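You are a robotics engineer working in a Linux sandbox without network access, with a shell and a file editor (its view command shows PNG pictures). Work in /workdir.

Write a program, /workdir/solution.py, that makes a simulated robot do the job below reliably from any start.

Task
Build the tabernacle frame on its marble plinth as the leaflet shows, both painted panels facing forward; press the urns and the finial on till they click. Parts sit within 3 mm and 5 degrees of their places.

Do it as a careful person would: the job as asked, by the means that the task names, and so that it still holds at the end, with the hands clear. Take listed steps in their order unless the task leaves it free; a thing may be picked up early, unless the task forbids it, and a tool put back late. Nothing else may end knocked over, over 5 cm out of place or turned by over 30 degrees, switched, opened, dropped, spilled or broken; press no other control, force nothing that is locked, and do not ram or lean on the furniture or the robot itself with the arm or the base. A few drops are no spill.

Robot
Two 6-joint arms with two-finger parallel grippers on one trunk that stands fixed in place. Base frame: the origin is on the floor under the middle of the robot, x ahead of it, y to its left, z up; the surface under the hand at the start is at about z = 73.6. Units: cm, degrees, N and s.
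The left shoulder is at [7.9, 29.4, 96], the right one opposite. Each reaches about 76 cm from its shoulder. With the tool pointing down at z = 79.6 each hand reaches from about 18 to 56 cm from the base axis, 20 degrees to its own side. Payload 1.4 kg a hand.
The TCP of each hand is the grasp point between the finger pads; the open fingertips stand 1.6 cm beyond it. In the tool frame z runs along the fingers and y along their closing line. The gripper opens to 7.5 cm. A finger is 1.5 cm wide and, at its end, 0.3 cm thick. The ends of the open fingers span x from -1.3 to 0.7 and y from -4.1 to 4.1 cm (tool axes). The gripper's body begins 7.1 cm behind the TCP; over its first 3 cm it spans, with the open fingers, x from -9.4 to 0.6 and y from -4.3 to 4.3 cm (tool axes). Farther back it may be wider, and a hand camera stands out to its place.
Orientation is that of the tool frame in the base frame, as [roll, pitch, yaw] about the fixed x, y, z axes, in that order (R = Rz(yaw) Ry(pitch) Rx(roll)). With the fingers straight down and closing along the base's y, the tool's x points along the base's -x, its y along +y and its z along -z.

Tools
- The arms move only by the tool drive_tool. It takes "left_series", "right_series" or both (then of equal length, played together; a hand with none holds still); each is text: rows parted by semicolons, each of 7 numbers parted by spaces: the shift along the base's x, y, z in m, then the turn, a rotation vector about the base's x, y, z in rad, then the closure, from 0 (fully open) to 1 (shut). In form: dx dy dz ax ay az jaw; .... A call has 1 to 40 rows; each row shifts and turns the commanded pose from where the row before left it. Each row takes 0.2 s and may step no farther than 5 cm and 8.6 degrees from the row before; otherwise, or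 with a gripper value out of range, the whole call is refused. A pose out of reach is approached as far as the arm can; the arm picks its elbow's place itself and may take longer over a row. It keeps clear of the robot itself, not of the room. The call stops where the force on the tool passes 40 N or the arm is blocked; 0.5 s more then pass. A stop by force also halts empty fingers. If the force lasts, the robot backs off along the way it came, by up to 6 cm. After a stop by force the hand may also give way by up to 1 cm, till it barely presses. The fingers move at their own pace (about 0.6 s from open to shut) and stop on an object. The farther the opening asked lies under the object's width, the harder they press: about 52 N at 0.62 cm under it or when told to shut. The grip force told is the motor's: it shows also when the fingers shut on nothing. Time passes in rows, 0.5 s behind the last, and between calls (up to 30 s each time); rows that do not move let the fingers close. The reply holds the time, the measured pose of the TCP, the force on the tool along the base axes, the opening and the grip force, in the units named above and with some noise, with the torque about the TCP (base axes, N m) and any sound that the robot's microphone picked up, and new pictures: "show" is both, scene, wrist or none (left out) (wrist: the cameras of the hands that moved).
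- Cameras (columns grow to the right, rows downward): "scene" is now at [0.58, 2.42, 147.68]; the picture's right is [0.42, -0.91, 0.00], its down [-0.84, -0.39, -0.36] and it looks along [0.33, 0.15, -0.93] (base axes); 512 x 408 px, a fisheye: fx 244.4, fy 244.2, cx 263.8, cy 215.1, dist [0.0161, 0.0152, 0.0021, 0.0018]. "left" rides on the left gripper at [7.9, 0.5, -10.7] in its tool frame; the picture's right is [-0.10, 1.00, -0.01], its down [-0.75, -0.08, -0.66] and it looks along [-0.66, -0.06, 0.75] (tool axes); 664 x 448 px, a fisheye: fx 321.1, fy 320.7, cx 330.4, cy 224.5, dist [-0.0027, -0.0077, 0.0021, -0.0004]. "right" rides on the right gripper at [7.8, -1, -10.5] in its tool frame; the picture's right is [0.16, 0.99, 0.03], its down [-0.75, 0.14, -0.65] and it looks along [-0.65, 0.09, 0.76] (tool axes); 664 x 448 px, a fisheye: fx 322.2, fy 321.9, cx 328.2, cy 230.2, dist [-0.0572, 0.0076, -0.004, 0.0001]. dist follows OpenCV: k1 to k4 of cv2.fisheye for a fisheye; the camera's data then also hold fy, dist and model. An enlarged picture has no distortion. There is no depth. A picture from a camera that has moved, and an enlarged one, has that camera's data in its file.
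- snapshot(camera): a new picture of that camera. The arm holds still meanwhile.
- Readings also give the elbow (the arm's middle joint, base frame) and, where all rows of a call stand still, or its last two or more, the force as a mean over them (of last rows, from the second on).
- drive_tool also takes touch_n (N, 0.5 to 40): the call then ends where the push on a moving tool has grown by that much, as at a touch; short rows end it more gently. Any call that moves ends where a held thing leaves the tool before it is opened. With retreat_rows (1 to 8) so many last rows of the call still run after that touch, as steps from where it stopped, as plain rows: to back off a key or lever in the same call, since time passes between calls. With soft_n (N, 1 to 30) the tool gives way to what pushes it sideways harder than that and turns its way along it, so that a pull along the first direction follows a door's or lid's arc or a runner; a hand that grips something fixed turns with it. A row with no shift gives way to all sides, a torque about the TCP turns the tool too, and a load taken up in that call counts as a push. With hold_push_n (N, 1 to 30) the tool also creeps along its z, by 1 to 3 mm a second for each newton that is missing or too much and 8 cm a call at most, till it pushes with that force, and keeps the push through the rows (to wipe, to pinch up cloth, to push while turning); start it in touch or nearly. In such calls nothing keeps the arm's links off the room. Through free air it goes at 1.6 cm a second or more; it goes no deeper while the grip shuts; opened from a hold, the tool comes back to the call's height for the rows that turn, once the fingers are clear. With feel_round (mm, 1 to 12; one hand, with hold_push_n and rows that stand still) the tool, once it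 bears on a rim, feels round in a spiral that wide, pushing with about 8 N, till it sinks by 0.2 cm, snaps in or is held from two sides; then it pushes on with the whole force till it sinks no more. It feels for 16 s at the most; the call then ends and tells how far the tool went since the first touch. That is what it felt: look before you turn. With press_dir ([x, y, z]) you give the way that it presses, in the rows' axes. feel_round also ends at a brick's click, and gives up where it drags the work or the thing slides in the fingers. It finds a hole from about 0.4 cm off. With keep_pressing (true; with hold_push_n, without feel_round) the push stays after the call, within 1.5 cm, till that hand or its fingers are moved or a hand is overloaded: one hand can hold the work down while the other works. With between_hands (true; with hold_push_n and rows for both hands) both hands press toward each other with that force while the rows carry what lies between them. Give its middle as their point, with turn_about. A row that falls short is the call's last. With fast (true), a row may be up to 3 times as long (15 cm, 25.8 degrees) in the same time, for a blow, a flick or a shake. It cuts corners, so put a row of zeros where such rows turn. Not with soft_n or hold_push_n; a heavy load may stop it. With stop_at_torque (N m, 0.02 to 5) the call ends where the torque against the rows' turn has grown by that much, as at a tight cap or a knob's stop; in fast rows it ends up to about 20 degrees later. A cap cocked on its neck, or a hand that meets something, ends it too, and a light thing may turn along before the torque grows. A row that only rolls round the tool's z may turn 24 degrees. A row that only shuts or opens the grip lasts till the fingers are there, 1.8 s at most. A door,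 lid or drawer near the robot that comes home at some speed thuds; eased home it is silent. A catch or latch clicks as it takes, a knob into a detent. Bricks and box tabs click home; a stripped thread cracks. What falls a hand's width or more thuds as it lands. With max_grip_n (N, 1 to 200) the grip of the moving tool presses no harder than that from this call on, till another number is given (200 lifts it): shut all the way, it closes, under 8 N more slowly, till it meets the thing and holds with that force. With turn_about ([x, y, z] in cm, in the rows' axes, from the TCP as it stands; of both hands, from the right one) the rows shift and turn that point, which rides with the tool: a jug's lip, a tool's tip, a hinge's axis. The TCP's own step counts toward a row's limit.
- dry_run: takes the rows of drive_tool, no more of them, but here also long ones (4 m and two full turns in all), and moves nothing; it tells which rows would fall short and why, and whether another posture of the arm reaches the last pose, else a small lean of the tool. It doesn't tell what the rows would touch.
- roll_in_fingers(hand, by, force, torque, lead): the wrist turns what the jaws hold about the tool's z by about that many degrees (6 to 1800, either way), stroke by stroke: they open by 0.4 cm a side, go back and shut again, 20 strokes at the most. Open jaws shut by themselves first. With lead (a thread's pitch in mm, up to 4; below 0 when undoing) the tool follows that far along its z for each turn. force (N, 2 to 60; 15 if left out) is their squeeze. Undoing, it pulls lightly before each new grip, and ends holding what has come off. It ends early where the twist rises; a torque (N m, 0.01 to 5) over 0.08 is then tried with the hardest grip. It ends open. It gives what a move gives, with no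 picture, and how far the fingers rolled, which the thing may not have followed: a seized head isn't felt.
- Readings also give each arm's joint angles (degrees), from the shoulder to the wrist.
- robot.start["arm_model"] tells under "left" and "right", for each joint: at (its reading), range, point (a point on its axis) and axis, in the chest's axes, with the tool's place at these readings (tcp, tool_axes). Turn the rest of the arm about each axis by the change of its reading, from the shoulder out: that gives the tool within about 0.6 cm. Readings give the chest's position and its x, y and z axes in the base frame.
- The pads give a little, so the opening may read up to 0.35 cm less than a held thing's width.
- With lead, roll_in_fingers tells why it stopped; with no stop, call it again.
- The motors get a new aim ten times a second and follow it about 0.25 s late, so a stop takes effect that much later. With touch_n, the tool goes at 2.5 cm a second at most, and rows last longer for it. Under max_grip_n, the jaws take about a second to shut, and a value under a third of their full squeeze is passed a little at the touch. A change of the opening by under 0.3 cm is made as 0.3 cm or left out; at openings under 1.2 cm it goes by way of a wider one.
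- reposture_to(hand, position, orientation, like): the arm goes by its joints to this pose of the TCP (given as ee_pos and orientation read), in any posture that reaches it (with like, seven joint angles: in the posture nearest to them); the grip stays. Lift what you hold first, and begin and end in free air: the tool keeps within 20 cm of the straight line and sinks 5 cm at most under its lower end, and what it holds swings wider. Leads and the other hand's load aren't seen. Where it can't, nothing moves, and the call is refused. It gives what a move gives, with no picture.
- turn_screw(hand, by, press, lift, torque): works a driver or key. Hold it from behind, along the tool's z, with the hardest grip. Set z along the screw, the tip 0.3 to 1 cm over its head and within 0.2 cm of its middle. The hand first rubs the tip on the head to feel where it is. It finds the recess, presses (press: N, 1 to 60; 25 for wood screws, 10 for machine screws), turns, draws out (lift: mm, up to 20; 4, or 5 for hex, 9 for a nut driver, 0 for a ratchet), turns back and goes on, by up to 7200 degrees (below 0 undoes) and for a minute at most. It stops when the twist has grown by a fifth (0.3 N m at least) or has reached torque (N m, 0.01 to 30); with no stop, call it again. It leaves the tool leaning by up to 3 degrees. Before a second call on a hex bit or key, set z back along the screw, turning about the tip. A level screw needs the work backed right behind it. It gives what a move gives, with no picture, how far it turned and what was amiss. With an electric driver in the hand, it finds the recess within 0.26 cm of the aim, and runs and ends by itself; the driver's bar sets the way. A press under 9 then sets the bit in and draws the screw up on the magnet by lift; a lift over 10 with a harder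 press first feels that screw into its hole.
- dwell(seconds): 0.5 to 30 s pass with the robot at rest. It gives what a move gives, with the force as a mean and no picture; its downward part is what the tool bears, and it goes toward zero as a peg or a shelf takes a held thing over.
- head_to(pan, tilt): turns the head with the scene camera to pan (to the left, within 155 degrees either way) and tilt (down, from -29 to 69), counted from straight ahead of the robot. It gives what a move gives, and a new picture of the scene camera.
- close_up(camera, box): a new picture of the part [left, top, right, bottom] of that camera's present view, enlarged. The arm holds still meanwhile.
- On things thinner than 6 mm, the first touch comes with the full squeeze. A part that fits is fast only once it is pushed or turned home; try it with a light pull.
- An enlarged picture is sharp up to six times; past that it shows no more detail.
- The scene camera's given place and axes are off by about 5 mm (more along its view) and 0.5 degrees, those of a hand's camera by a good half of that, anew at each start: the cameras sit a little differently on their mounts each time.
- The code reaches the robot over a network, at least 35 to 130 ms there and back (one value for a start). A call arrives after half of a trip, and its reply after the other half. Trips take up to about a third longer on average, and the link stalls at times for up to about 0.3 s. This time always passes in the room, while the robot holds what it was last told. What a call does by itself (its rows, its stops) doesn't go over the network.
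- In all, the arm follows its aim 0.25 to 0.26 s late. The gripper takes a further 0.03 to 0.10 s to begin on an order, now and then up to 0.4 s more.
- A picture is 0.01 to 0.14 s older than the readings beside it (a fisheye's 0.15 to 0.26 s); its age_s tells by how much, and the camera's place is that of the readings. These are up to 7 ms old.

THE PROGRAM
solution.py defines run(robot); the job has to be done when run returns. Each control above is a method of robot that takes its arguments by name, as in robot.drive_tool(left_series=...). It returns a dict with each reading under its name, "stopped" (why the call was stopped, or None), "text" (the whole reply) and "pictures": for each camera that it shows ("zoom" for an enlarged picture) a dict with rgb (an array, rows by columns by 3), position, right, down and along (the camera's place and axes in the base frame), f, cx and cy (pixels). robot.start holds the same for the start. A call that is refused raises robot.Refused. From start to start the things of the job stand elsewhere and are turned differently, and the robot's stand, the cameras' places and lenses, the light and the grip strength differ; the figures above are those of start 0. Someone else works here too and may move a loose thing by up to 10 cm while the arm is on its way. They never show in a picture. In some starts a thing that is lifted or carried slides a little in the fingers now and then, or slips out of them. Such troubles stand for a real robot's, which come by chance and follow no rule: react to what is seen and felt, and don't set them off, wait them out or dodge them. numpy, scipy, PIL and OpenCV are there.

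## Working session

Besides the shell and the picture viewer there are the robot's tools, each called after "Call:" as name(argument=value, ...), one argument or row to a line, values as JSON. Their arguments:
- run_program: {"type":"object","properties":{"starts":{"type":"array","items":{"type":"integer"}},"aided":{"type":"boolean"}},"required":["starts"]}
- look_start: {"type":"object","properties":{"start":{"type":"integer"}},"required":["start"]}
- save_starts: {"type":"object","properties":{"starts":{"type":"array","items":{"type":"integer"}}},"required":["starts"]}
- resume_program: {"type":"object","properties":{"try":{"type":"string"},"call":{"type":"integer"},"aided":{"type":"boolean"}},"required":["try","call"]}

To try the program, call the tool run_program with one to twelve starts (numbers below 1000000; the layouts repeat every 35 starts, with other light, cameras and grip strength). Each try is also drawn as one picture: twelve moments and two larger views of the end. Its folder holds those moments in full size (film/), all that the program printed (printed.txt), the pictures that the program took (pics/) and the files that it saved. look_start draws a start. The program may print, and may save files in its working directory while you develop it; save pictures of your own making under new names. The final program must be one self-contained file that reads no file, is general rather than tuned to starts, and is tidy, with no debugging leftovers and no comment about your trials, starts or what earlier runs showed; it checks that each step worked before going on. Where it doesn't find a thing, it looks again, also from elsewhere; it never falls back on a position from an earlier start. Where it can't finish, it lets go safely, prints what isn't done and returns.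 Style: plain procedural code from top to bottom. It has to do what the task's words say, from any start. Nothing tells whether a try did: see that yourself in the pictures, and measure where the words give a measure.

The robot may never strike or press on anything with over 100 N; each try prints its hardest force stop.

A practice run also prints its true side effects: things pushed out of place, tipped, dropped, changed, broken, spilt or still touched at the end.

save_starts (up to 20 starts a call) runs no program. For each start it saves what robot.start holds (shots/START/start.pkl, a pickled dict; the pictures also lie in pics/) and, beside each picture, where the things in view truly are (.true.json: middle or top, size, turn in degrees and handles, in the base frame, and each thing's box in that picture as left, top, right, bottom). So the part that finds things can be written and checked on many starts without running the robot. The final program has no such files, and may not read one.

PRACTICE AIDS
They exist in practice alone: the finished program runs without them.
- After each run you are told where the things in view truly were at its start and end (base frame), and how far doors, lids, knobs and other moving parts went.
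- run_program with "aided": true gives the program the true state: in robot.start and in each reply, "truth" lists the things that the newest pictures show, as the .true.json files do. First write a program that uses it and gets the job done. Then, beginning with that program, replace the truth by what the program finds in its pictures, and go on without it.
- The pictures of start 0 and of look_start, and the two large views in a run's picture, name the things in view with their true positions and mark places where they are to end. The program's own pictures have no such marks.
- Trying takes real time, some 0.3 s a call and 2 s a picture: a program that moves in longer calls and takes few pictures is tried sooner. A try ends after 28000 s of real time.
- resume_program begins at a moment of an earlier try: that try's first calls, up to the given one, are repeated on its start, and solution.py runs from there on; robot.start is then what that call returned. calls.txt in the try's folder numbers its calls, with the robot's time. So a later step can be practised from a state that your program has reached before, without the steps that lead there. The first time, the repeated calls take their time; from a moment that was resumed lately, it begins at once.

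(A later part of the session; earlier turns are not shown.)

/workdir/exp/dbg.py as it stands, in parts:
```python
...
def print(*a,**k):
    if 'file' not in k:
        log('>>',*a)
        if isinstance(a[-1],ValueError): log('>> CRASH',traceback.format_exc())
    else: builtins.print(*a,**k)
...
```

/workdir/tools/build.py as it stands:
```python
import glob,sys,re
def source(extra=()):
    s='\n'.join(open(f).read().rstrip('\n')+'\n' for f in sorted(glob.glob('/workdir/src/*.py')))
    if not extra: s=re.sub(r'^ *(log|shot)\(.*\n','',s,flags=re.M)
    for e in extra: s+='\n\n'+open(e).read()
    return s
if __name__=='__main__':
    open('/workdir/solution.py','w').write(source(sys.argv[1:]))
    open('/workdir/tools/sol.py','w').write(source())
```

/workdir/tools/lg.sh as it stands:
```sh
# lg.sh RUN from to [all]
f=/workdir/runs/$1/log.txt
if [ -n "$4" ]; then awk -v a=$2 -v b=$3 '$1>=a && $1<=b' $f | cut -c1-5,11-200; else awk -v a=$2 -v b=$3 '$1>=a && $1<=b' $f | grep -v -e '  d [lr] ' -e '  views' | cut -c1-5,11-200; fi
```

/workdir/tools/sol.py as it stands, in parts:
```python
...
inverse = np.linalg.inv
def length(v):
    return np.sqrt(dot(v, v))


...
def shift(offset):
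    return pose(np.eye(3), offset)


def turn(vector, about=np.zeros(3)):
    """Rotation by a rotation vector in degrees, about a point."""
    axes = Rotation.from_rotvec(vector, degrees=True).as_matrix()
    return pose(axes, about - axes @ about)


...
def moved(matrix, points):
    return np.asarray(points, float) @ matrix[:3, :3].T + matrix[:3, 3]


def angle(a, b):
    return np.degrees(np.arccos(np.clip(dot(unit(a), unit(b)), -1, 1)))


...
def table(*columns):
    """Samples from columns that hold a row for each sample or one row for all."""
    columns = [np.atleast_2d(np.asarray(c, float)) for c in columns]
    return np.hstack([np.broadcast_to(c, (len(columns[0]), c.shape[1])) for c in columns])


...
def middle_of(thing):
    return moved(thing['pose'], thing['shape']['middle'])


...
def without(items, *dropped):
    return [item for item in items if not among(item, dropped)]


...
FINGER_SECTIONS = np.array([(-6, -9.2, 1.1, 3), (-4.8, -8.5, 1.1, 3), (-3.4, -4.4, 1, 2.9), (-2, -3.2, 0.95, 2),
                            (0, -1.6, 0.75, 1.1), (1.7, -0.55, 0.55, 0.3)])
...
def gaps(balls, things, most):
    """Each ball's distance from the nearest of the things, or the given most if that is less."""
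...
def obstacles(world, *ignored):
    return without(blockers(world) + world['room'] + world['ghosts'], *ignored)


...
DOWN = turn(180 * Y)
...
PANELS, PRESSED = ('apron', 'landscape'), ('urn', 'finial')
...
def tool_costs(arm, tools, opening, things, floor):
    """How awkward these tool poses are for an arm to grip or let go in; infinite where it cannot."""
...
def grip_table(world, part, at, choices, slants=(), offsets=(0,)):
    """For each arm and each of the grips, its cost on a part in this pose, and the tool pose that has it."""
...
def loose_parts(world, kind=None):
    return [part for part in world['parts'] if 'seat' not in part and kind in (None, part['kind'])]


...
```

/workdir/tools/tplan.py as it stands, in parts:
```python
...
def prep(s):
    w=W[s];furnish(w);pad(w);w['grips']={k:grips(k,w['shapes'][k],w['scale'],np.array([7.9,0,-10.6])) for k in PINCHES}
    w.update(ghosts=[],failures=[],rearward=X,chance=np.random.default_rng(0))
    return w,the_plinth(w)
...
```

```bash
cd /workdir/tools && bash lg.sh 043_start120 354 362 all; ls ../runs/043_start120/ | grep -E 'o03(2|3|4|5|6|7|8)'; cat pics.py
```

```text
 354    look right [44. 50. 72. 14. 89.  0.] m0.90 d0.04 a0.15
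 354    views [array([ 0.83, 86.19])] [0.67 0.67] 2
 354    held base m0.83 [0.03 0.02 0.03] [-0.    0.16 -0.03] w 2.88
 354      hov [0. 0. 0.] [-0.03  0.08 -0.03] [ 0.2  0.4 -0. ] sight 46
 355        d r T 8 [-0.02  0.   -1.23] miss [ 0.07 -0.    0.06] 0.3 [2. 2. 1.] [44. 51. 73. 12. 89.  0.] 
 355      low -0.04 [0.05 0.09 0.02] [ 0.3  0.1 -0.1] [2. 2. 1.]
 356        d r T 5 [-0.    0.01 -0.36] miss [0.12 0.   0.39] 0.4 [1. 2. 3.] [44. 51. 73. 12. 89.  0.] 
 356      low -0.40 [ 0.09  0.1  -0.01] [ 0.4  0.  -0.1] [1. 2. 3.]
 357        d r F 4 [0.12 0.   0.39] miss [ 0.   -0.02  0.03] 0.1 [-5. -4.  1.] [44. 51. 73. 12. 89.  0.] 
 358        d r F 3 [0. 0. 0.] miss [0.11 0.01 0.01] 0.5 [-0.  0.  1.] [44. 51. 73. 12. 89. -0.] 
 359        d r F 3 [0. 0. 0.] miss [0.1  0.16 0.17] 0.6 [0. 1. 1.] [44. 51. 73. 11. 89. -0.] 
 360     ! None ['heard: thud']
 360        d r F 12 [-1.66 -1.69  3.9 ] miss [-0.26 -0.23 -0.91] 1.2 [ 4.  4. -1.] [44. 43. 80. 14. 88. -0.] 
 361    look right [44. 43. 79. 14. 88. -1.] m0.84 d0.08 a0.19
 362     seen [0.55 0.06 0.11 0.43] [-0.01  0.01  0.01] [-0.09  0.03  0.  ] 1 1
 362  dump column
 362  == column 9 right True w1.8 tilt 40 40
o0321_base.jpg
o0321_base_s.jpg
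o0324_base.jpg
o0324_base_s.jpg
o0332_after.jpg
o0332_after_s.jpg
o0346_base.jpg
o0348_base.jpg
o0350_base.jpg
o0352_base.jpg
o0354_base.jpg
o0362_after.jpg
o0362_after_s.jpg
o0373_column.jpg
o0373_column_s.jpg
o0375_column.jpg
o0377_column.jpg
o0379_column.jpg
o0386_after.jpg
# pics.py RUN_startS call... : raw pictures side by side
from dev import *
run=sys.argv[1];ims=[]
for c in sys.argv[2:]:
    p=pic_at(run,int(c));im=p['rgb'][...,::-1]
    if p.get('dist'): im=im[::-1,::-1]
    if im.shape[0]>450: im=cv2.resize(im,None,fx=448/im.shape[0],fy=448/im.shape[0],interpolation=cv2.INTER_AREA)
    ims.append(label(im,c))
sheet(ims,min(len(ims),int(os.environ.get('C',2))))
```

```bash
cd /workdir/runs/043_start120 && python - <<'E'
import cv2,numpy as np
ims=[cv2.imread(f) for f in ('o0354_base.jpg','o0362_after.jpg','o0362_after_s.jpg','o0379_column.jpg')]
ims=[cv2.resize(i,(664,448)) for i in ims]
cv2.imwrite('/workdir/v/a.png',np.vstack([np.hstack(ims[:2]),np.hstack(ims[2:])]))
E
```

```text
(no output)
```

View /workdir/v/a.png

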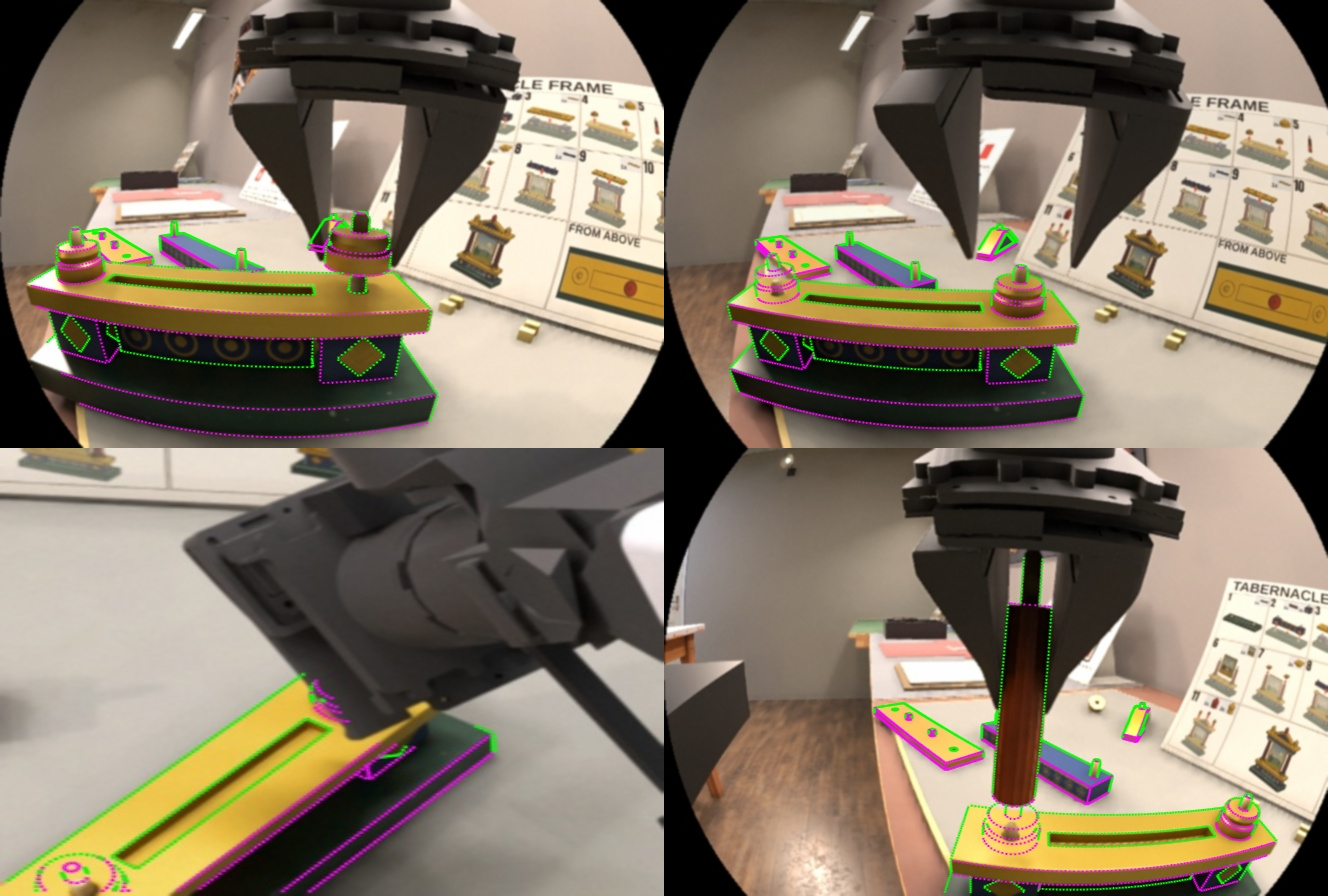

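```bash
cd /workdir/tools; cat slants2.py; python slants2.py 040 041 042 043 2>&1 | tail -60
```

```text
from dev import *
zs=np.arange(1.6,-4.8,-0.1)
PAD=np.vstack([np.linspace((np.interp(z,*FINGER_SECTIONS.T[[0,1]]),0,z),(np.interp(z,*FINGER_SECTIONS.T[[0,2]]),0,z),30) for z in zs])
for r in sys.argv[1:]:
  for d in sorted(glob.glob('/workdir/runs/%s_start*'%r)):
    if not os.path.exists(d+'/log.txt'): continue
    L=open(d+'/log.txt').read().split('\n')
    for i,l in enumerate(L):
        m=re.search('== (apron|landscape) .* (left|right)',l)
        if not m: continue
        looks=[];out=[];closed=False;w0=None
        for x in L[i+1:i+60]:
            if ' look ' in x and not closed: looks.append(int(x[:4]))
            if ' F 3 [0. 0. 0.]' in x: closed=True
            if ' draw ' in x:
                v=re.findall(r'\[([^\]]*)\]',x);out.append('%.1f'%float(v[0].split()[2]));w0=w0 or x.split()[-1]
            if ' held ' in x: out.append(x.split()[4]);break
            if '>>' in x: out.append(x[-22:]);break
        try: w=load_world(d[len('/workdir/runs/'):]+'/k%04d'%looks[-1])
        except Exception as e: continue
        arm=w['arms'][m[2]=='right'];p=[p for p in w['parts'] if p['kind']==m[1]]
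        if not p or not w0: continue
        p=p[0];size=p['shape']['size']
        t=inverse(p['pose'])@tool_pose(arm)@shift(0.4*Z);y=t[:3,1]
        inrack=min(length(moved(inverse(w['mat']['pose']),p['pose'][:3,3])[:2]/w['scale']-c) for c in ([0,3.03],[32.95,3.52]))<1.5
        lean,yaw=np.degrees(np.arcsin(abs(y[2]))),np.degrees(np.arcsin(abs(y[0])))
        q=moved(t,PAD);q=q[(abs(q[:,0])<size[0]/2)&(q[:,2]<size[2])]
        if not len(q): continue
        a,b=q[q[:,1].argmin()],q[q[:,1].argmax()];s=np.sign(p['pose'][0,1])
        print(d[-11:],m[1][:4],'R' if inrack else '-','l%2.0f y%2.0f'%(lean,yaw),'own %.0f'%np.degrees(p['pose'][0,2]),'s%2.0f'%angle(t[:3,2],-Z),a[[0,2]].round(1),b[[0,2]].round(1),'mid %.2f open %.2f/%s'%(s*(a[1]+b[1])/2,b[1]-a[1]+size[1],w0),*out)
040_start20 apro R l 7 y 9 own 0 s51 [-1.2  1.3] [1.8 3.3] mid -0.34 open 1.43/0.88 0.0 0.1 0.1 0.1 0.2 0.2 0.4 0.4 0.5 0.6 0.7 5.1 m0.96
040_start38 apro R l 3 y 4 own 0 s51 [-0.7  2.3] [3.  3.3] mid 0.01 open 1.08/0.78 0.1 0.1 0.2 0.3 0.8 2.9 m0.96
040_start41 apro R l10 y 0 own -0 s10 [-0.6  1.8] [1.5 3.3] mid -0.07 open 1.03/0.72 0.1 0.1 0.1 0.2 0.2 0.2 0.2 2.0 m0.93
040_start48 apro R l 0 y 5 own 0 s50 [-1.   2.3] [2.7 3.4] mid -0.02 open 1.04/0.78 0.1 0.3 0.6 0.7 0.8 2.5 m0.95
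040_start50 apro R l 7 y 9 own -0 s31 [3.4 2.5] [5.1 3.3] mid 0.22 open 1.11/0.86 -0.0 0.0 0.1 0.1 0.1 0.1 0.1 0.2 0.2 0.2 0.5 0.8 5.8 m0.97
040_start55 apro R l 7 y 9 own 0 s51 [-2.  2.] [2.  3.3] mid -0.50 open 1.49/1.1 0.1 0.1 0.1 0.1 0.4 1.5 1.6 1.7 1.7 the
040_start58 apro R l 7 y 9 own 0 s51 [-1.2  2. ] [2.8 3.3] mid -0.11 open 1.53/1.12 0.1 0.1 0.2 0.1 0.3 1.3 1.5 1.4 1.5 1.7 1.6 1.8 m0.89
041_start73 apro R l 3 y 4 own 0 s51 [-1.1  2.3] [2.7 3.3] mid 0.02 open 1.09/0.74 0.1 0.1 0.2 0.1 0.2 0.2 0.4 0.5 0.7 0.9 5.0 m0.91
041_start76 apro R l10 y 1 own -0 s10 [-0.4  1.5] [2.  3.4] mid 0.05 open 1.10/0.8 0.1 0.1 0.3 0.3 0.6 1.1 1.5 2.8 m0.98
041_start85 apro R l 6 y 9 own -0 s41 [-0.6  2.2] [5.1 3.3] mid -0.36 open 1.78/1.37 0.1 0.1 0.1 0.2 0.2 0.5 0.6 0.8 1.1 in
041_start85 apro R l 7 y 9 own -0 s31 [-1.   1.2] [5.1 3.3] mid -0.42 open 2.01/1.37 0.1 0.1 0.1 0.1 0.2 0.2 0.3 0.4 0.4 0.5 1.9 1.9 2.1 2.3 2.5 the
041_start85 apro R l 3 y 4 own -0 s30 [3. 2.] [5.1 3.3] mid -0.23 open 0.97/0.93 0.1 0.3 0.8 0.8 0.9 0.9 0.9 1.0 1.1 1.1 1.7 1.8 1.8 1.9 2.0 the
041_start85 apro R l 7 y 9 own 0 s41 [-4.3  2.3] [5.1 2.4] mid -0.52 open 2.25/1.26 0.1 0.1 0.1 0.2 0.2 0.3 0.4 0.5 0.6 0.7 1.8 in
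041_start90 apro R l 7 y 9 own 0 s51 [-1.9  1.9] [2.2 3.2] mid -0.43 open 1.51/1.12 0.0 0.1 0.1 0.3 0.4 1.2 1.3 1.3 1.5 1.4 1.5 1.6 1.8 5.8 m0.92
041_start93 apro R l 7 y 9 own 0 s52 [-0.7  2.4] [2.9 3.4] mid 0.17 open 1.45/1.09 0.1 0.1 0.1 0.4 0.4 1.4 1.4 1.4 1.5 1.6 1.7 6.1 m0.84
041_start96 apro R l 3 y 5 own 0 s10 [-0.1  1.5] [3.  3.3] mid -0.13 open 1.10/0.86 0.1 0.1 0.4 0.6 0.9 1.6 1.9 2.6 2.8 m0.94
041_start97 land R l 0 y 3 own -0 s70 [-5.  12.3] [-2.8 11.6] mid -0.40 open 1.03/0.99 0.3 0.8 1.2 1.5 2.8 m0.96
42_start120 apro R l 7 y 9 own -0 s31 [-0.4  2.5] [3.7 3.3] mid -0.18 open 1.48/1.57 0.1 in
42_start120 apro R l 3 y 9 own 0 s40 [3.3 2.7] [5.1 3.3] mid 0.06 open 1.06/0.85 0.1 0.1 0.1 0.1 0.2 0.2 0.3 0.3 0.4 0.6 0.6 0.9 1.0 1.0 in
42_start120 apro R l10 y 4 own 0 s42 [0.2 1.4] [2.3 3.3] mid 0.03 open 1.25/0.88 0.1 0.1 0.8 1.9 2.4 2.8 m0.93
042_start41 apro R l10 y 0 own -0 s10 [-0.6  2.1] [1.3 3.3] mid -0.08 open 0.97/0.69 0.1 0.1 0.1 0.1 1.9 2.5 2.9 m0.95
042_start55 apro R l 7 y 8 own 0 s52 [-1.   1.4] [1.9 3.3] mid -0.30 open 1.40/1.12 0.1 0.0 0.1 0.2 0.4 2.0 3.0 m0.90
042_start58 apro R l 7 y 5 own 0 s41 [3.9 1.8] [5.1 3.3] mid -0.06 open 1.01/0.72 1.6 1.6 1.7 1.6 1.6 1.7 1.7 1.9 1.9 2.0 2.3 4.7 m0.97
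042_start73 apro R l 4 y 4 own 0 s51 [0.2 2. ] [2.3 3.4] mid 0.15 open 0.99/0.88 0.7 1.2 1.1 2.2 3.3 m0.98
042_start85 apro R l 7 y 9 own -0 s31 [-0.6  2.1] [4.4 3.3] mid -0.36 open 1.67/1.11 0.3 0.3 0.3 0.4 0.4 0.4 0.5 0.5 0.5 0.5 0.6 0.6 0.8 0.7 0.8 m0.98
042_start90 apro R l 7 y 9 own 0 s51 [-0.9  2.4] [2.5 3.3] mid -0.55 open 1.34/0.89 -0.0 0.0 0.0 0.1 0.1 0.1 0.1 0.2 0.2 0.2 0.3 0.3 0.4 0.7 0.7 m0.95
042_start93 apro R l 7 y 9 own 0 s51 [-0.3  2.9] [2.5 3.3] mid 0.08 open 1.23/0.96 0.1 0.1 0.1 0.1 0.2 0.3 0.3 0.3 0.4 0.4 0.7 0.8 0.9 1.0 4.5 m0.99
43_start120 apro R l 3 y 9 own 0 s41 [3.1 2.4] [5.1 3.3] mid 0.03 open 1.09/0.82 0.5 the
43_start120 apro R l 7 y 9 own 0 s41 [-0.8  2.2] [2.  3.3] mid -0.06 open 1.31/0.81 0.7 m0.77
43_start125 apro R l 7 y 9 own 0 s51 [-0.9  2.7] [2.1 3.3] mid 0.06 open 1.27/0.84 1.2 the
043_start58 apro R l 3 y 9 own 0 s41 [3.3 2.5] [5.1 3.2] mid 0.25 open 1.07/0.88 0.5 the
043_start58 apro R l11 y 9 own 0 s42 [3.8 1.9] [5.  3.3] mid 0.19 open 1.19/1.08 1.7 the
043_start58 apro R l 7 y 9 own 0 s51 [3.3 2.6] [5.1 3.3] mid 0.10 open 1.12/0.7 2.4 m0.94
043_start61 apro R l 4 y 5 own -0 s11 [-0.7  2.4] [1.5 3.3] mid 0.02 open 0.96/0.68 2.4 m0.94
043_start62 land R l 1 y 9 own -0 s71 [-5.  12.1] [-2.9 11.7] mid -0.15 open 1.25/1.22 1.4 the
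043_start85 apro R l 7 y 9 own -0 s31 [3.  2.3] [5.  3.3] mid 0.16 open 1.19/1.04 1.5 in
043_start93 apro R l 7 y 9 own 0 s42 [3.3 2.6] [5.1 3.3] mid 0.13 open 1.10/0.86 0.5 in
043_start93 apro R l 7 y13 own 0 s41 [3.1 2.4] [5.1 3.2] mid 0.01 open 1.32/0.96 1.7 m0.91
```

```bash
cd /workdir/tools && cat allplan.sh; cat dev.py; ls; cat tplan.py 2>/dev/null | head -60
```

```text
cd /workdir; export OMP_NUM_THREADS=1 OPENBLAS_NUM_THREADS=1; (python tools/tplan.py $(seq 0 17) > /tmp/a.txt &  sleep 3; python tools/tplan.py $(seq 18 34) > /tmp/b.txt; wait); cat /tmp/a.txt /tmp/b.txt
import sys,pickle,os,time,json,glob; sys.path.insert(0,'/workdir/tools')
import build; open('/workdir/tools/sol.py','w').write(build.source())
from sol import *
import sol,lay
np.set_printoptions(precision=2,suppress=True,linewidth=200)
KIND={'marble plinth':'plinth','blue pedestal':'pedestal','column base':'base','red column':'column','column capital':'capital','blue apron panel':'apron','gilt sill':'sill','landscape panel':'landscape','blue frieze':'frieze','gilt cornice':'cornice','gilt pediment':'pediment','gilt urn':'urn','red finial':'finial'}
SC=np.load('/workdir/v/scales.npy')*.9955
PIECES=kit_pieces()
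def true_things(truth,s):
    out=[]
    for t in truth:
        if t['tilt'] or t['name'] not in KIND: continue
        k=KIND[t['name']];sh=shape(PIECES[k],SC[s%35])
        out.append(dict(kind=k,shape=sh,pose=shift(t['centre'][:2]+[t['foot_top_z'][0]])@turn(t['yaw']*Z)))
    return out
def rgb_of(view):
    return np.clip(view['rgb']-30,0,255).astype(np.uint8)
def draw(view,things,occ,sc=1):
    im=cv2.resize(rgb_of(view)[...,::-1],None,fx=sc,fy=sc,interpolation=cv2.INTER_CUBIC)
    for t in things:
        p,_,w,_=seen_contour(view,t,occ)
        for u,k in zip(project(view,p),w): cv2.circle(im,tuple(np.round(((u+.5)*sc-.5)*8).astype(int)),4,(0,255,0) if k>.5 else (255,0,255),-1,cv2.LINE_AA,3)
    return im
def sheet(ims,cols,out='/workdir/v/a.png'):
    h=max(i.shape[0] for i in ims);w=max(i.shape[1] for i in ims)
    M=np.zeros((h*((len(ims)+cols-1)//cols),w*cols,3),np.uint8)
    for k,i in enumerate(ims): M[k//cols*h:k//cols*h+i.shape[0],k%cols*w:k%cols*w+i.shape[1]]=i
    cv2.imwrite(out,M)
def label(im,t): 
    im=np.ascontiguousarray(im);cv2.putText(im,str(t),(3,15),0,.5,(0,0,0),3);cv2.putText(im,str(t),(3,15),0,.5,(0,255,0));return im
def load_world(path):
    w=pickle.load(open('/workdir/runs/'+path+'.pkl','rb'))[0];furnish(w);pad(w);return w
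def pad(w):
    for a in w['arms']:
        if len(a['errors'])<23:
            a['errors']=np.append(a['errors'],0)
            if a['sightings']: calibrate(a)
def load_pic(path):
    p=json.load(open('/workdir/runs/'+path+'.json'));p['rgb']=cv2.imread('/workdir/runs/'+path+'.png')[...,::-1];return p
def pic_at(run,call):
    calls=[l.split() for l in open(f'/workdir/runs/{run}/calls.txt')]
    ids=[int(c[0]) for c in calls if c[3] in('snapshot','close_up','head_to')]
    files=sorted((f for f in glob.glob(f'/workdir/runs/{run}/pics/*.png') if '/000_' not in f),key=lambda f:int(f.split('/')[-1].split('_')[0]))
    return load_pic(files[ids.index(call)-len(ids)][len('/workdir/runs/'):-4])
def with_grips(w):
    w['grips']={k:grips(k,w['shapes'][k],w['scale'],np.array([7.9,0,-10.6])) for k in PINCHES};return w
def view_at(run,c):
    w=load_world('%s/k%04d'%(run,c));p=pic_at(run,c)
    arm=min(w['arms'],key=lambda a:length((a['read']@a['mount'])[:3,3]-p['position']))
    v=locate_hand(w,arm,p);arm['read']=camera_pose(p)@inverse(arm['mount']);arm['joints']=solve_joints(arm,arm['read'])[0];trim_to(arm,v['camera'])
    return w,arm,v
allplan.sh
armfit.py
ba.py
bav.py
build.py
crop.py
dev.py
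dims.py
e.py
ed.py
errfit.py
ext.py
gap.py
heldset.py
heldstat.py
hov.py
lay.py
lg.sh
mkworlds.py
mont.py
pics.py
play.py
refind.py
rel.py
relook.py
replay.py
resid.py
rp.sh
seatstat.py
slants.py
slants2.py
sol.py
sum.py
t.py
t1.py
t2.py
tfind.py
theld.py
tplan.py
tr.py
why.py
why2.py
x.sh
zoomfit.py
from dev import *
W=pickle.load(open('/workdir/v/worlds.pkl','rb'))
def prep(s):
    w=W[s];furnish(w);pad(w);w['grips']={k:grips(k,w['shapes'][k],w['scale'],np.array([7.9,0,-10.6])) for k in PINCHES}
    w.update(ghosts=[],failures=[],rearward=X,chance=np.random.default_rng(0))
    return w,the_plinth(w)
if __name__=='__main__':
  for s in map(int,sys.argv[1:]):
    w,pl=prep(s);t0=time.time()
    line=f"{s:2d}:"
    for seat in open_seats(w):
        kind=seat[0];at=seat_pose(w,seat);goal=shift(SLIDE.get(kind,0)*Z)@at
        c=loose_parts(w,kind);line+=' '
        p=c[0] if c else dict(kind=kind,shape=w['shapes'][kind],pose=at)
        if not c: line+='-'
        else:
          for _ in range(6):
            try: mv=plan_rescue(w) or plan_step(w,seat)
            except Setback: line+=f"{kind}-{'PICK' if not np.isfinite(pick_table(w,p)[0]).any() else 'LINK'}";break
            sl=length(turn_between(mv['tool'],max(mv['part']['pose']@symmetries(mv['part']['kind'])@mv['grip'],key=lambda t:np.trace(t[:3,:3].T@mv['tool'][:3,:3]))))
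            line+=f"{'' if mv['part']['kind']==kind else '('+mv['part']['kind'][:4]+')'}{mv['arm']['name'][0]}{'p' if mv['width']<.81 and mv['part']['kind']!='apron' else ''}{'/'*round(sl/12)}"+(f"{mv['cost']-6:.0f}" if mv['final'] else '+')
            mv['part']['pose']=mv['place']
            if mv['final']: p=mv['part'];break
        if not c: w['parts'].append(p)
        p['pose']=at;p['seat']=seat
    print(line,'%.0fs'%(time.time()-t0),flush=True)
```

```bash
cd /workdir/tools && cat > t.py <<'E'
from tplan import *
import sol
for s in range(35):
    w,pl=prep(s)
    for a in w['arms']: a['errors']=a['errors']*0 if os.environ.get('NOM') else a['errors']
    line='%2d'%s
    for kind in PANELS:
        c=loose_parts(w,kind)
        if not c: continue
        p=c[0];mid=middle_of(p);arm=min(w['arms'],key=lambda a:length((a['foot']-mid)[:2]))
        r=(mid-arm['foot'])*[1,1,0];phi=angle(r,p['pose'][:3,0]);sg=1 if phi>90 else -1;phi=min(phi,180-phi)
        inrack=min(length(moved(inverse(w['mat']['pose']),p['pose'][:3,3])[:2]/w['scale']-c) for c in ([0,3.03],[32.95,3.52]))<1.5
        c0=grip_table(w,p,p['pose'],w['grips'][kind])[0].min()
        if c0<12: continue
        line+=' | %s %s d%.0f phi%.0f:'%(kind[:4],'R' if inrack else '-',length(r),phi)
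        for d in (0,2,3,4,5,6,8):
            at=p['pose']@shift(sg*d*X)
            cs,ts=grip_table(w,p,at,w['grips'][kind])
            g=gaps(table(moved(at,p['shape']['corners']),0),without(w['parts'],p),9).min()
            line+=' %d:%.0f(%.0f)'%(d,cs.min(),g)
    if len(line)>3: print(line)
E
python t.py; echo; NOM=1 python t.py
```

```text
 3 | apro R d63 phi59: 0:inf(5) 2:inf(5) 3:inf(6) 4:inf(6) 5:inf(6) 6:inf(6) 8:inf(5)
 6 | apro R d58 phi73: 0:inf(6) 2:inf(8) 3:inf(9) 4:inf(9) 5:inf(8) 6:inf(8) 8:inf(6)
 9 | apro R d59 phi69: 0:inf(8) 2:inf(8) 3:inf(8) 4:inf(8) 5:inf(7) 6:inf(6) 8:inf(5)
15 | apro R d61 phi70: 0:inf(6) 2:inf(8) 3:inf(8) 4:inf(7) 5:inf(6) 6:inf(5) 8:inf(3)
20 | apro R d59 phi74: 0:inf(6) 2:inf(6) 3:inf(6) 4:inf(6) 5:inf(6) 6:inf(6) 8:inf(6)
23 | apro R d64 phi65: 0:inf(4) 2:inf(6) 3:inf(7) 4:inf(7) 5:inf(7) 6:inf(7) 8:inf(7)
27 | land R d57 phi80: 0:15(5) 2:inf(6) 3:inf(5) 4:inf(5) 5:inf(4) 6:inf(3) 8:inf(3)
31 | land R d52 phi85: 0:inf(4) 2:inf(4) 3:inf(5) 4:inf(4) 5:inf(4) 6:inf(3) 8:inf(3)
33 | apro R d57 phi70: 0:16(2) 2:19(2) 3:17(2) 4:16(2) 5:19(2) 6:inf(2) 8:inf(2)

 3 | apro R d63 phi59: 0:inf(5) 2:inf(5) 3:inf(6) 4:inf(6) 5:inf(6) 6:inf(6) 8:inf(5)
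 6 | apro R d58 phi73: 0:inf(6) 2:inf(8) 3:inf(9) 4:inf(9) 5:inf(8) 6:inf(8) 8:inf(6)
 9 | apro R d59 phi69: 0:inf(8) 2:inf(8) 3:inf(8) 4:inf(8) 5:inf(7) 6:inf(6) 8:inf(5)
15 | apro R d61 phi70: 0:inf(6) 2:inf(8) 3:inf(8) 4:inf(7) 5:inf(6) 6:inf(5) 8:inf(3)
20 | apro R d59 phi74: 0:inf(6) 2:inf(6) 3:inf(6) 4:inf(6) 5:inf(6) 6:inf(6) 8:inf(6)
23 | apro R d64 phi65: 0:inf(4) 2:inf(6) 3:inf(7) 4:inf(7) 5:inf(7) 6:inf(7) 8:inf(7)
27 | land R d57 phi80: 0:15(5) 2:inf(6) 3:inf(5) 4:inf(5) 5:inf(4) 6:inf(3) 8:inf(3)
31 | land R d52 phi85: 0:inf(4) 2:inf(4) 3:inf(5) 4:inf(4) 5:inf(4) 6:inf(3) 8:inf(3)
33 | apro R d57 phi70: 0:16(2) 2:19(2) 3:17(2) 4:16(2) 5:19(2) 6:inf(2) 8:inf(2)
```

```bash
cd /workdir/tools && cat ../src/62_body.py; cat > t.py <<'E'
from tplan import *
import sol
zs=np.arange(1.6,-4.8,-0.1)
PAD=np.vstack([np.linspace((np.interp(z,*FINGER_SECTIONS.T[[0,1]]),0,z),(np.interp(z,*FINGER_SECTIONS.T[[0,2]]),0,z),30) for z in zs])
for s in (3,6,9,15,20,23,33):
    w,pl=prep(s);p=loose_parts(w,'apron')[0];size=p['shape']['size'];sc=w['scale']
    things=obstacles(w,p,w['table'],w['mat']);floor=w['mat']['pose'][2,3]
    G=list(itertools.product((0,),(0,180),range(-60,61,10),(1.25,),np.arange(-24.5,25,1.75),(-9,-4.5,0,4.5,9)))
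    T=[]
    for x,spin,slope,short,lean,yaw in G:
        t=shift([x*sc,0,2.5*sc])@turn([lean,0,yaw])@turn(spin*Z)@turn(slope*Y)@DOWN@shift(-short*Z);T.append(t)
    T=np.array(T);res=[]
    for arm in w['arms']:
        c=tool_costs(arm,p['pose']@T,2.8,things,floor)
        for k in np.flatnonzero(np.isfinite(c)):
            q=moved(T[k],PAD);q=q[(abs(q[:,0])<size[0]/2)&(q[:,2]<size[2])]
            th=np.radians(np.arange(0,35,.5));sp=[np.array([np.ptp(q[:,1]+sg*t*q[:,2]) for t in th]) for sg in (1,-1)]
            sp=min(sp,key=min);d=-np.diff(sp)/np.diff(th);h=(0.94-0.8/np.cos(th[1:]))/np.tan(th[1:])*sc
            ratio=np.where((h<1)&(d>0),d/np.maximum(h,.01),0).max()
            res.append((ratio,arm['name'][0],G[k],c[k],sp[0]))
    print(s)
    for yy in (0,4.5,9):
        r=sorted([x for x in res if abs(x[2][5])==yy],key=lambda x:x[0]+x[3]/20)[:3]
        print('   y%.0f'%yy,' | '.join('r%.1f %s spin%d s%d l%.0f c%.0f sp%.2f'%(x[0],x[1],x[2][1],x[2][2],x[2][4],x[3],x[4]) for x in r))
E
python t.py
```

```text
# ---------------------------------------------------------------- clearance
# The arms are covered with balls (x, y, z, radius); the fingers' balls are tight, the others generous.

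def beads(a, b, radius, count):
    return table(np.linspace(a, b, count), radius)


def finger_balls():
    rows = []
    for z in (1.52, 1.25, 0.85, 0.35, -0.3, -1.1, -2, -3.2, -4.6, -6):
        low, high, thick = (np.interp(z, FINGER_SECTIONS[:, 0], column) for column in FINGER_SECTIONS.T[1:])
        rows.append(beads((low + thick / 2, thick / 2, z), (high - thick / 2, thick / 2, z), thick / 2, 4))
    return np.vstack(rows)


# Along a finger: z, its range in x, and its thickness.
FINGER_SECTIONS = np.array([(-6, -9.2, 1.1, 3), (-4.8, -8.5, 1.1, 3), (-3.4, -4.4, 1, 2.9), (-2, -3.2, 0.95, 2),
                            (0, -1.6, 0.75, 1.1), (1.7, -0.55, 0.55, 0.3)])
FINGER_SHAPES = {side: shape([piece([np.array([(x, side * y, z) for z, low, high, thick in FINGER_SECTIONS
                                               for x in (low, high) for y in (0, thick)])])]) for side in ENDS}
FINGER = finger_balls()
PALM = np.vstack([beads((-8.2, y, -8), (-0.6, y, -8), 2.1, 4) for y in (-2.8, -0.9, 0.9, 2.8)]
                 + [beads((-7.4, 0, -11.5), (-4.4, 0, -11.5), 3.7, 2)])
LINK_BALLS = [beads(-5 * Z, 0 * Z, 5.5, 2), beads(4 * Z, 26.4 * Z, 5.2, 6), beads((-5.8, 0, 1.4), 25.2 * Z, 4.4, 7),
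              np.vstack([beads((-3, 0, 3.5), (-7.5, 0, 7.4), 4, 3)]), beads(-Z, 2 * Z, 3.9, 2)]


def placed_balls(poses, balls):
    centres = balls[:, :3] @ np.swapaxes(poses[..., :3, :3], -1, -2) + poses[..., None, :3, 3]
    return np.concatenate([centres, np.broadcast_to(balls[:, 3:], centres.shape[:-1] + (1,))], -1)


def hand_balls(arm, opening):
    finger = FINGER + [0, opening / 2, 0, 0]
    camera = moved(arm['mount'], -1.0 * Z)
    return np.vstack([finger, finger * [1, -1, 1, 1], PALM, beads((0, 0, -11.3), camera, 1.1, 6), [[*camera, 2.5]]])


def arm_balls(arm, joints, opening):
    links = true_links(arm, joints)
    return np.concatenate([placed_balls(link, balls) for link, balls in zip(links, LINK_BALLS)]
                          + [placed_balls(links[-1], hand_balls(arm, opening))], -2)


def gaps(balls, things, most):
    """Each ball's distance from the nearest of the things, or the given most if that is less."""
    centres, radii = np.ascontiguousarray(balls.reshape(-1, 4)[:, :3].T), balls[..., 3].ravel()
    found = np.full(len(radii), float(most))
    low, high = centres - radii - most, centres + radii + most
    for thing in things:
        form, corners = thing['shape'], moved(thing['pose'], thing['shape']['corners'])
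        overlap = (low < corners.max(0)[:, None]) & (high > corners.min(0)[:, None])
        near = np.flatnonzero(overlap[0] & overlap[1] & overlap[2])
        local = thing['pose'][:3, :3].T @ (centres[:, near] - thing['pose'][:3, 3:])
        for planes, box in zip(form['planes'], form['boxes'][..., None]) if len(near) else ():
            apart = np.sqrt((np.maximum(np.maximum(box[0] - local, local - box[1]), 0) ** 2).sum(0))
            nearer = np.flatnonzero(apart - radii[near] < found[near])
            by_planes = (planes[:, :3] @ local[:, nearer] + planes[:, 3:]).max(0)
            apart = np.where(by_planes > 0, np.maximum(by_planes, apart[nearer]), by_planes)
            found[near[nearer]] = np.minimum(found[near[nearer]], apart - radii[near[nearer]])
    return found.reshape(balls.shape[:-1])


def ball_gaps(balls, others, most):
    flat = balls.reshape(-1, 4)
    apart, nearest = cKDTree(others[:, :3]).query(flat[:, :3], distance_upper_bound=most + 11)
    return np.minimum(apart - np.append(others[:, 3], 0)[nearest] - flat[:, 3], most).reshape(balls.shape[:-1])
3
   y0 r0.0 l spin180 s-50 l-7 c6 sp0.20 | r0.0 l spin0 s40 l-7 c8 sp0.20 | r0.0 l spin0 s40 l-5 c10 sp0.15
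   y4 r0.0 l spin0 s30 l-16 c3 sp0.48 | r0.0 l spin180 s-50 l-12 c4 sp0.38 | r0.1 l spin180 s-50 l-5 c3 sp0.34
   y9 r0.0 l spin0 s30 l-19 c3 sp0.62 | r0.0 l spin0 s30 l-21 c3 sp0.67 | r0.0 l spin0 s30 l-23 c4 sp0.71
6
   y0 r0.0 l spin180 s-50 l-7 c5 sp0.20 | r0.0 l spin0 s30 l-7 c8 sp0.19 | r0.0 l spin180 s-40 l-7 c8 sp0.20
   y4 r0.0 l spin0 s20 l-12 c2 sp0.38 | r0.0 l spin0 s30 l-14 c2 sp0.43 | r0.0 l spin0 s30 l-16 c3 sp0.48
   y9 r0.0 l spin0 s40 l0 c2 sp0.92 | r0.0 l spin0 s20 l-16 c2 sp0.54 | r0.0 l spin0 s10 l-14 c2 sp0.51
9
   y0 r0.0 l spin180 s-50 l-7 c5 sp0.20 | r0.0 l spin0 s40 l-7 c10 sp0.20 | r0.0 l spin0 s30 l-7 c14 sp0.19
   y4 r0.0 l spin0 s30 l-16 c3 sp0.47 | r0.0 l spin0 s30 l-14 c3 sp0.42 | r0.0 l spin180 s-50 l-5 c3 sp0.33
   y9 r0.0 l spin0 s20 l-18 c2 sp0.57 | r0.0 l spin180 s-40 l-5 c3 sp0.46 | r0.0 l spin0 s20 l-16 c3 sp0.53
15
   y0 r2.9 l spin180 s-40 l-12 c7 sp0.34 | r2.9 l spin0 s30 l-12 c8 sp0.34 | r3.0 l spin0 s40 l-12 c10 sp0.35
   y4 r0.0 l spin0 s30 l-16 c9 sp0.48 | r0.6 l spin0 s40 l-7 c9 sp0.57 | r0.9 l spin0 s40 l-9 c4 sp0.62
   y9 r0.0 l spin0 s30 l-23 c4 sp0.71 | r0.0 l spin0 s30 l-24 c4 sp0.76 | r0.0 l spin0 s30 l-21 c5 sp0.66
20
   y0 r2.0 l spin180 s-50 l-9 c8 sp0.25 | r2.3 l spin0 s20 l-10 c5 sp0.27 | r1.9 l spin180 s-40 l-9 c13 sp0.24
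   y4 r0.0 l spin0 s30 l-16 c3 sp0.47 | r0.0 l spin0 s30 l-14 c6 sp0.42 | r0.1 l spin180 s-50 l-5 c6 sp0.34
   y9 r0.0 l spin0 s20 l-18 c3 sp0.57 | r0.0 l spin0 s30 l-21 c3 sp0.66 | r0.0 l spin0 s30 l-23 c3 sp0.71
23
   y0 r3.6 l spin180 s-50 l-14 c9 sp0.40 | r4.5 l spin180 s-50 l-16 c5 sp0.45 | r4.5 l spin0 s40 l-16 c9 sp0.45
   y4 r1.2 l spin0 s40 l-10 c8 sp0.67 | r1.3 l spin180 s-50 l-10 c8 sp0.48 | r1.4 l spin0 s40 l-12 c6 sp0.72
   y9 r0.0 l spin0 s30 l-24 c6 sp0.76 | r1.0 l spin180 s-50 l-7 c7 sp0.58 | r1.2 l spin180 s-50 l-9 c4 sp0.62
33
   y0 r0.0 l spin0 s20 l-7 c3 sp0.19 | r0.0 l spin0 s20 l-5 c3 sp0.14 | r0.0 l spin0 s10 l-7 c3 sp0.18
   y4 r0.0 l spin0 s10 l-10 c3 sp0.34 | r0.0 l spin0 s20 l-9 c3 sp0.29 | r0.0 l spin0 s10 l-9 c3 sp0.30
   y9 r0.0 l spin0 s10 l-12 c3 sp0.47 | r0.0 l spin0 s0 l-12 c3 sp0.48 | r0.0 l spin180 s-30 l-5 c3 sp0.42
```

```bash
cd /workdir/tools; grep -n -A48 '== apron' ../runs/042_start90/log.txt | head -50 | cut -d- -f2- | cut -c1-5,11-150 | grep -v -e views | awk 'NR<14 || NR%4==2 || NR>42'; grep -A56 '== apron' ../runs/042_start90/log.txt | tail -8| cut -c1-5,11-150
```

```text
40:  42s == apron 43 left False w0.8 tilt 51 50
  56        d l F 38 [14.28  0.08 -1.91] miss [-0.   -0.02  0.06] 0.5 [ 7. -0. -2.] [  6.  69.  46.  48.  42. -71.] 
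  57    look left [  6.  69.  46.  48.  42. -71.] m0.83 d0.44 a0.59
  58        d l F 8 [ 0.39 -3.26 -2.34] miss [0.07 0.16 0.35] 0.5 [-3.  1.  1.] [  9.  72.  44.  43.  43. -68.] 
  59        d l F 4 [-0.07 -0.16 -0.35] miss [-0.07  0.   -0.45] 0.3 [-5.  1.  1.] [  9.  73.  44.  43.  43. -68.] 
  60        d l F 4 [ 0.07 -0.    0.45] miss [-0.12 -0.04 -0.45] 0.4 [-0.  0. -0.] [  9.  74.  43.  43.  43. -68.] 
  61    look left [  9.  73.  44.  43.  43. -68.] m0.75 d0.65 a0.54
  62        d l F 4 [-0.01 -0.52  0.31] miss [-0.12 -0.12 -0.06] 0.3 [ 8. -0. -1.] [ 10.  73.  44.  43.  43. -67.] 
  63        d l F 4 [0.12 0.12 0.06] miss [-0.01 -0.03  0.22] 0.2 [-2. -0.  0.] [ 10.  73.  43.  43.  43. -67.] 
  64        d l F 4 [ 0.01  0.03 -0.22] miss [0.06 0.   0.29] 0.1 [-4.  0.  0.] [ 10.  73.  43.  43.  43. -67.] 
  65        d l F 3 [0. 0. 0.] miss [-0.14  0.06  0.12] 1.9 [-2.  0.  0.] [ 10.  73.  43.  45.  43. -70.] 
  66        d l T 4 [ 0.64 -0.28  1.11] miss [-0.63  0.24 -1.15] 1.7 [ 3.  1. -0.] [ 10.  73.  44.  44.  43. -70.] 
  66      draw 1.5 [ 0.   -0.04 -0.03] 0.89
  67        d l T 4 [ 0.21 -0.09  0.38] miss [-0.86  0.28 -1.48] 2.4 [-2.  2. -1.] [ 10.  72.  44.  44.  43. -70.] 
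  69        d l T 4 [ 0.2  -0.09  0.38] miss [-1.32  0.31 -2.15] 3.6 [11.  1. -6.] [ 10.  73.  44.  44.  43. -70.] 
  71        d l T 4 [ 0.2  -0.09  0.39] miss [-1.68  0.58 -2.9 ] 5.2 [-0.  2. -2.] [ 10.  73.  43.  45.  43. -70.] 
  73        d l T 4 [ 0.19 -0.09  0.39] miss [-2.08  0.69 -3.64] 6.5 [-2.  3. -3.] [ 10.  73.  43.  44.  43. -70.] 
  75        d l T 4 [ 0.18 -0.09  0.4 ] miss [-2.43  0.78 -4.34] 7.7 [-5.  2. -4.] [ 10.  72.  44.  44.  43. -70.] 
  77        d l T 4 [ 0.18 -0.08  0.4 ] miss [-2.72  1.02 -5.07] 9.0 [ 2.  2. -6.] [ 10.  72.  43.  44.  43. -70.] 
  79        d l T 4 [ 0.17 -0.08  0.41] miss [-3.09  1.13 -5.55] 10.6 [-7.  2. -6.] [ 10.  72.  43.  45.  42. -70.] 
  81        d l F 8 [-3.22  1.27 -3.25] miss [ 0.46  0.05 -0.2 ] 1.5 [ 8. -1. -0.] [ 10.  70.  42.  46.  43. -68.] 
  82        d l F 3 [0. 0. 0.] miss [0. 0. 0.] 0.0 [ 5. -0. -0.] [ 10.  70.  42.  46.  43. -68.] 
  83    look left [ 10.  70.  42.  46.  43. -68.] m0.74 d0.69 a0.58
  84    held apron m0.95 [ 0.09 -0.05 -0.04] [-0.7  -2.82 -0.08] w 0.69
  86        d l F 59 [-22.9   15.5   -0.02] miss [-0.23 -0.2   0.23] 1.3 [ 1. -1. -0.] [ 23.  23. 125.  27. 136.  79.] 
  87    look left [ 23.  23. 125.  27. 136.  79.] m0.89 d0.14 a0.17
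-
 127        d l F 3 [0. 0. 0.] miss [ 0.11 -0.01 -0.05] 0.4 [ 2. -1.  0.] [19. 57. 66. 60. 90. 16.] 
 128        d l F 3 [0. 0. 0.] miss [-0.07  0.   -0.16] 0.2 [ 1. -0.  0.] [19. 57. 66. 60. 90. 16.] 
 129        d l F 12 [-0.01  0.03  4.51] miss [-0.29  0.1  -0.54] 0.6 [-0.  0. -2.] [19. 54. 63. 67. 90. 16.] 
 130    look left [19. 54. 63. 67. 90. 16.] m0.90 d0.06 a0.11
 131     seen [0.78 0.57 0.59 0.59] [0.01 0.02 0.  ] [-0.2  -0.02  0.13] 1 1
 132        d l F 25 [-18.03   8.58  53.63] miss [ 0.38 -0.29  0.38] 0.6 [-0. -1.  2.] [ 16. -34.  74.  50.  90.   0.] 
 132  >> Not done: the pedestal is not in place; the pedestal is not in place; the sill is not in place; the base is not in place; the base is no
 132  open [('pedestal', -7.5, 2, 1.2), ('pedestal', 7.5, 2, 1.2), ('sill', 0, 5, 2), ('base', -7.5, 6.2, 0.8), ('base', 7.5, 6.2, 0.8), ('column
```

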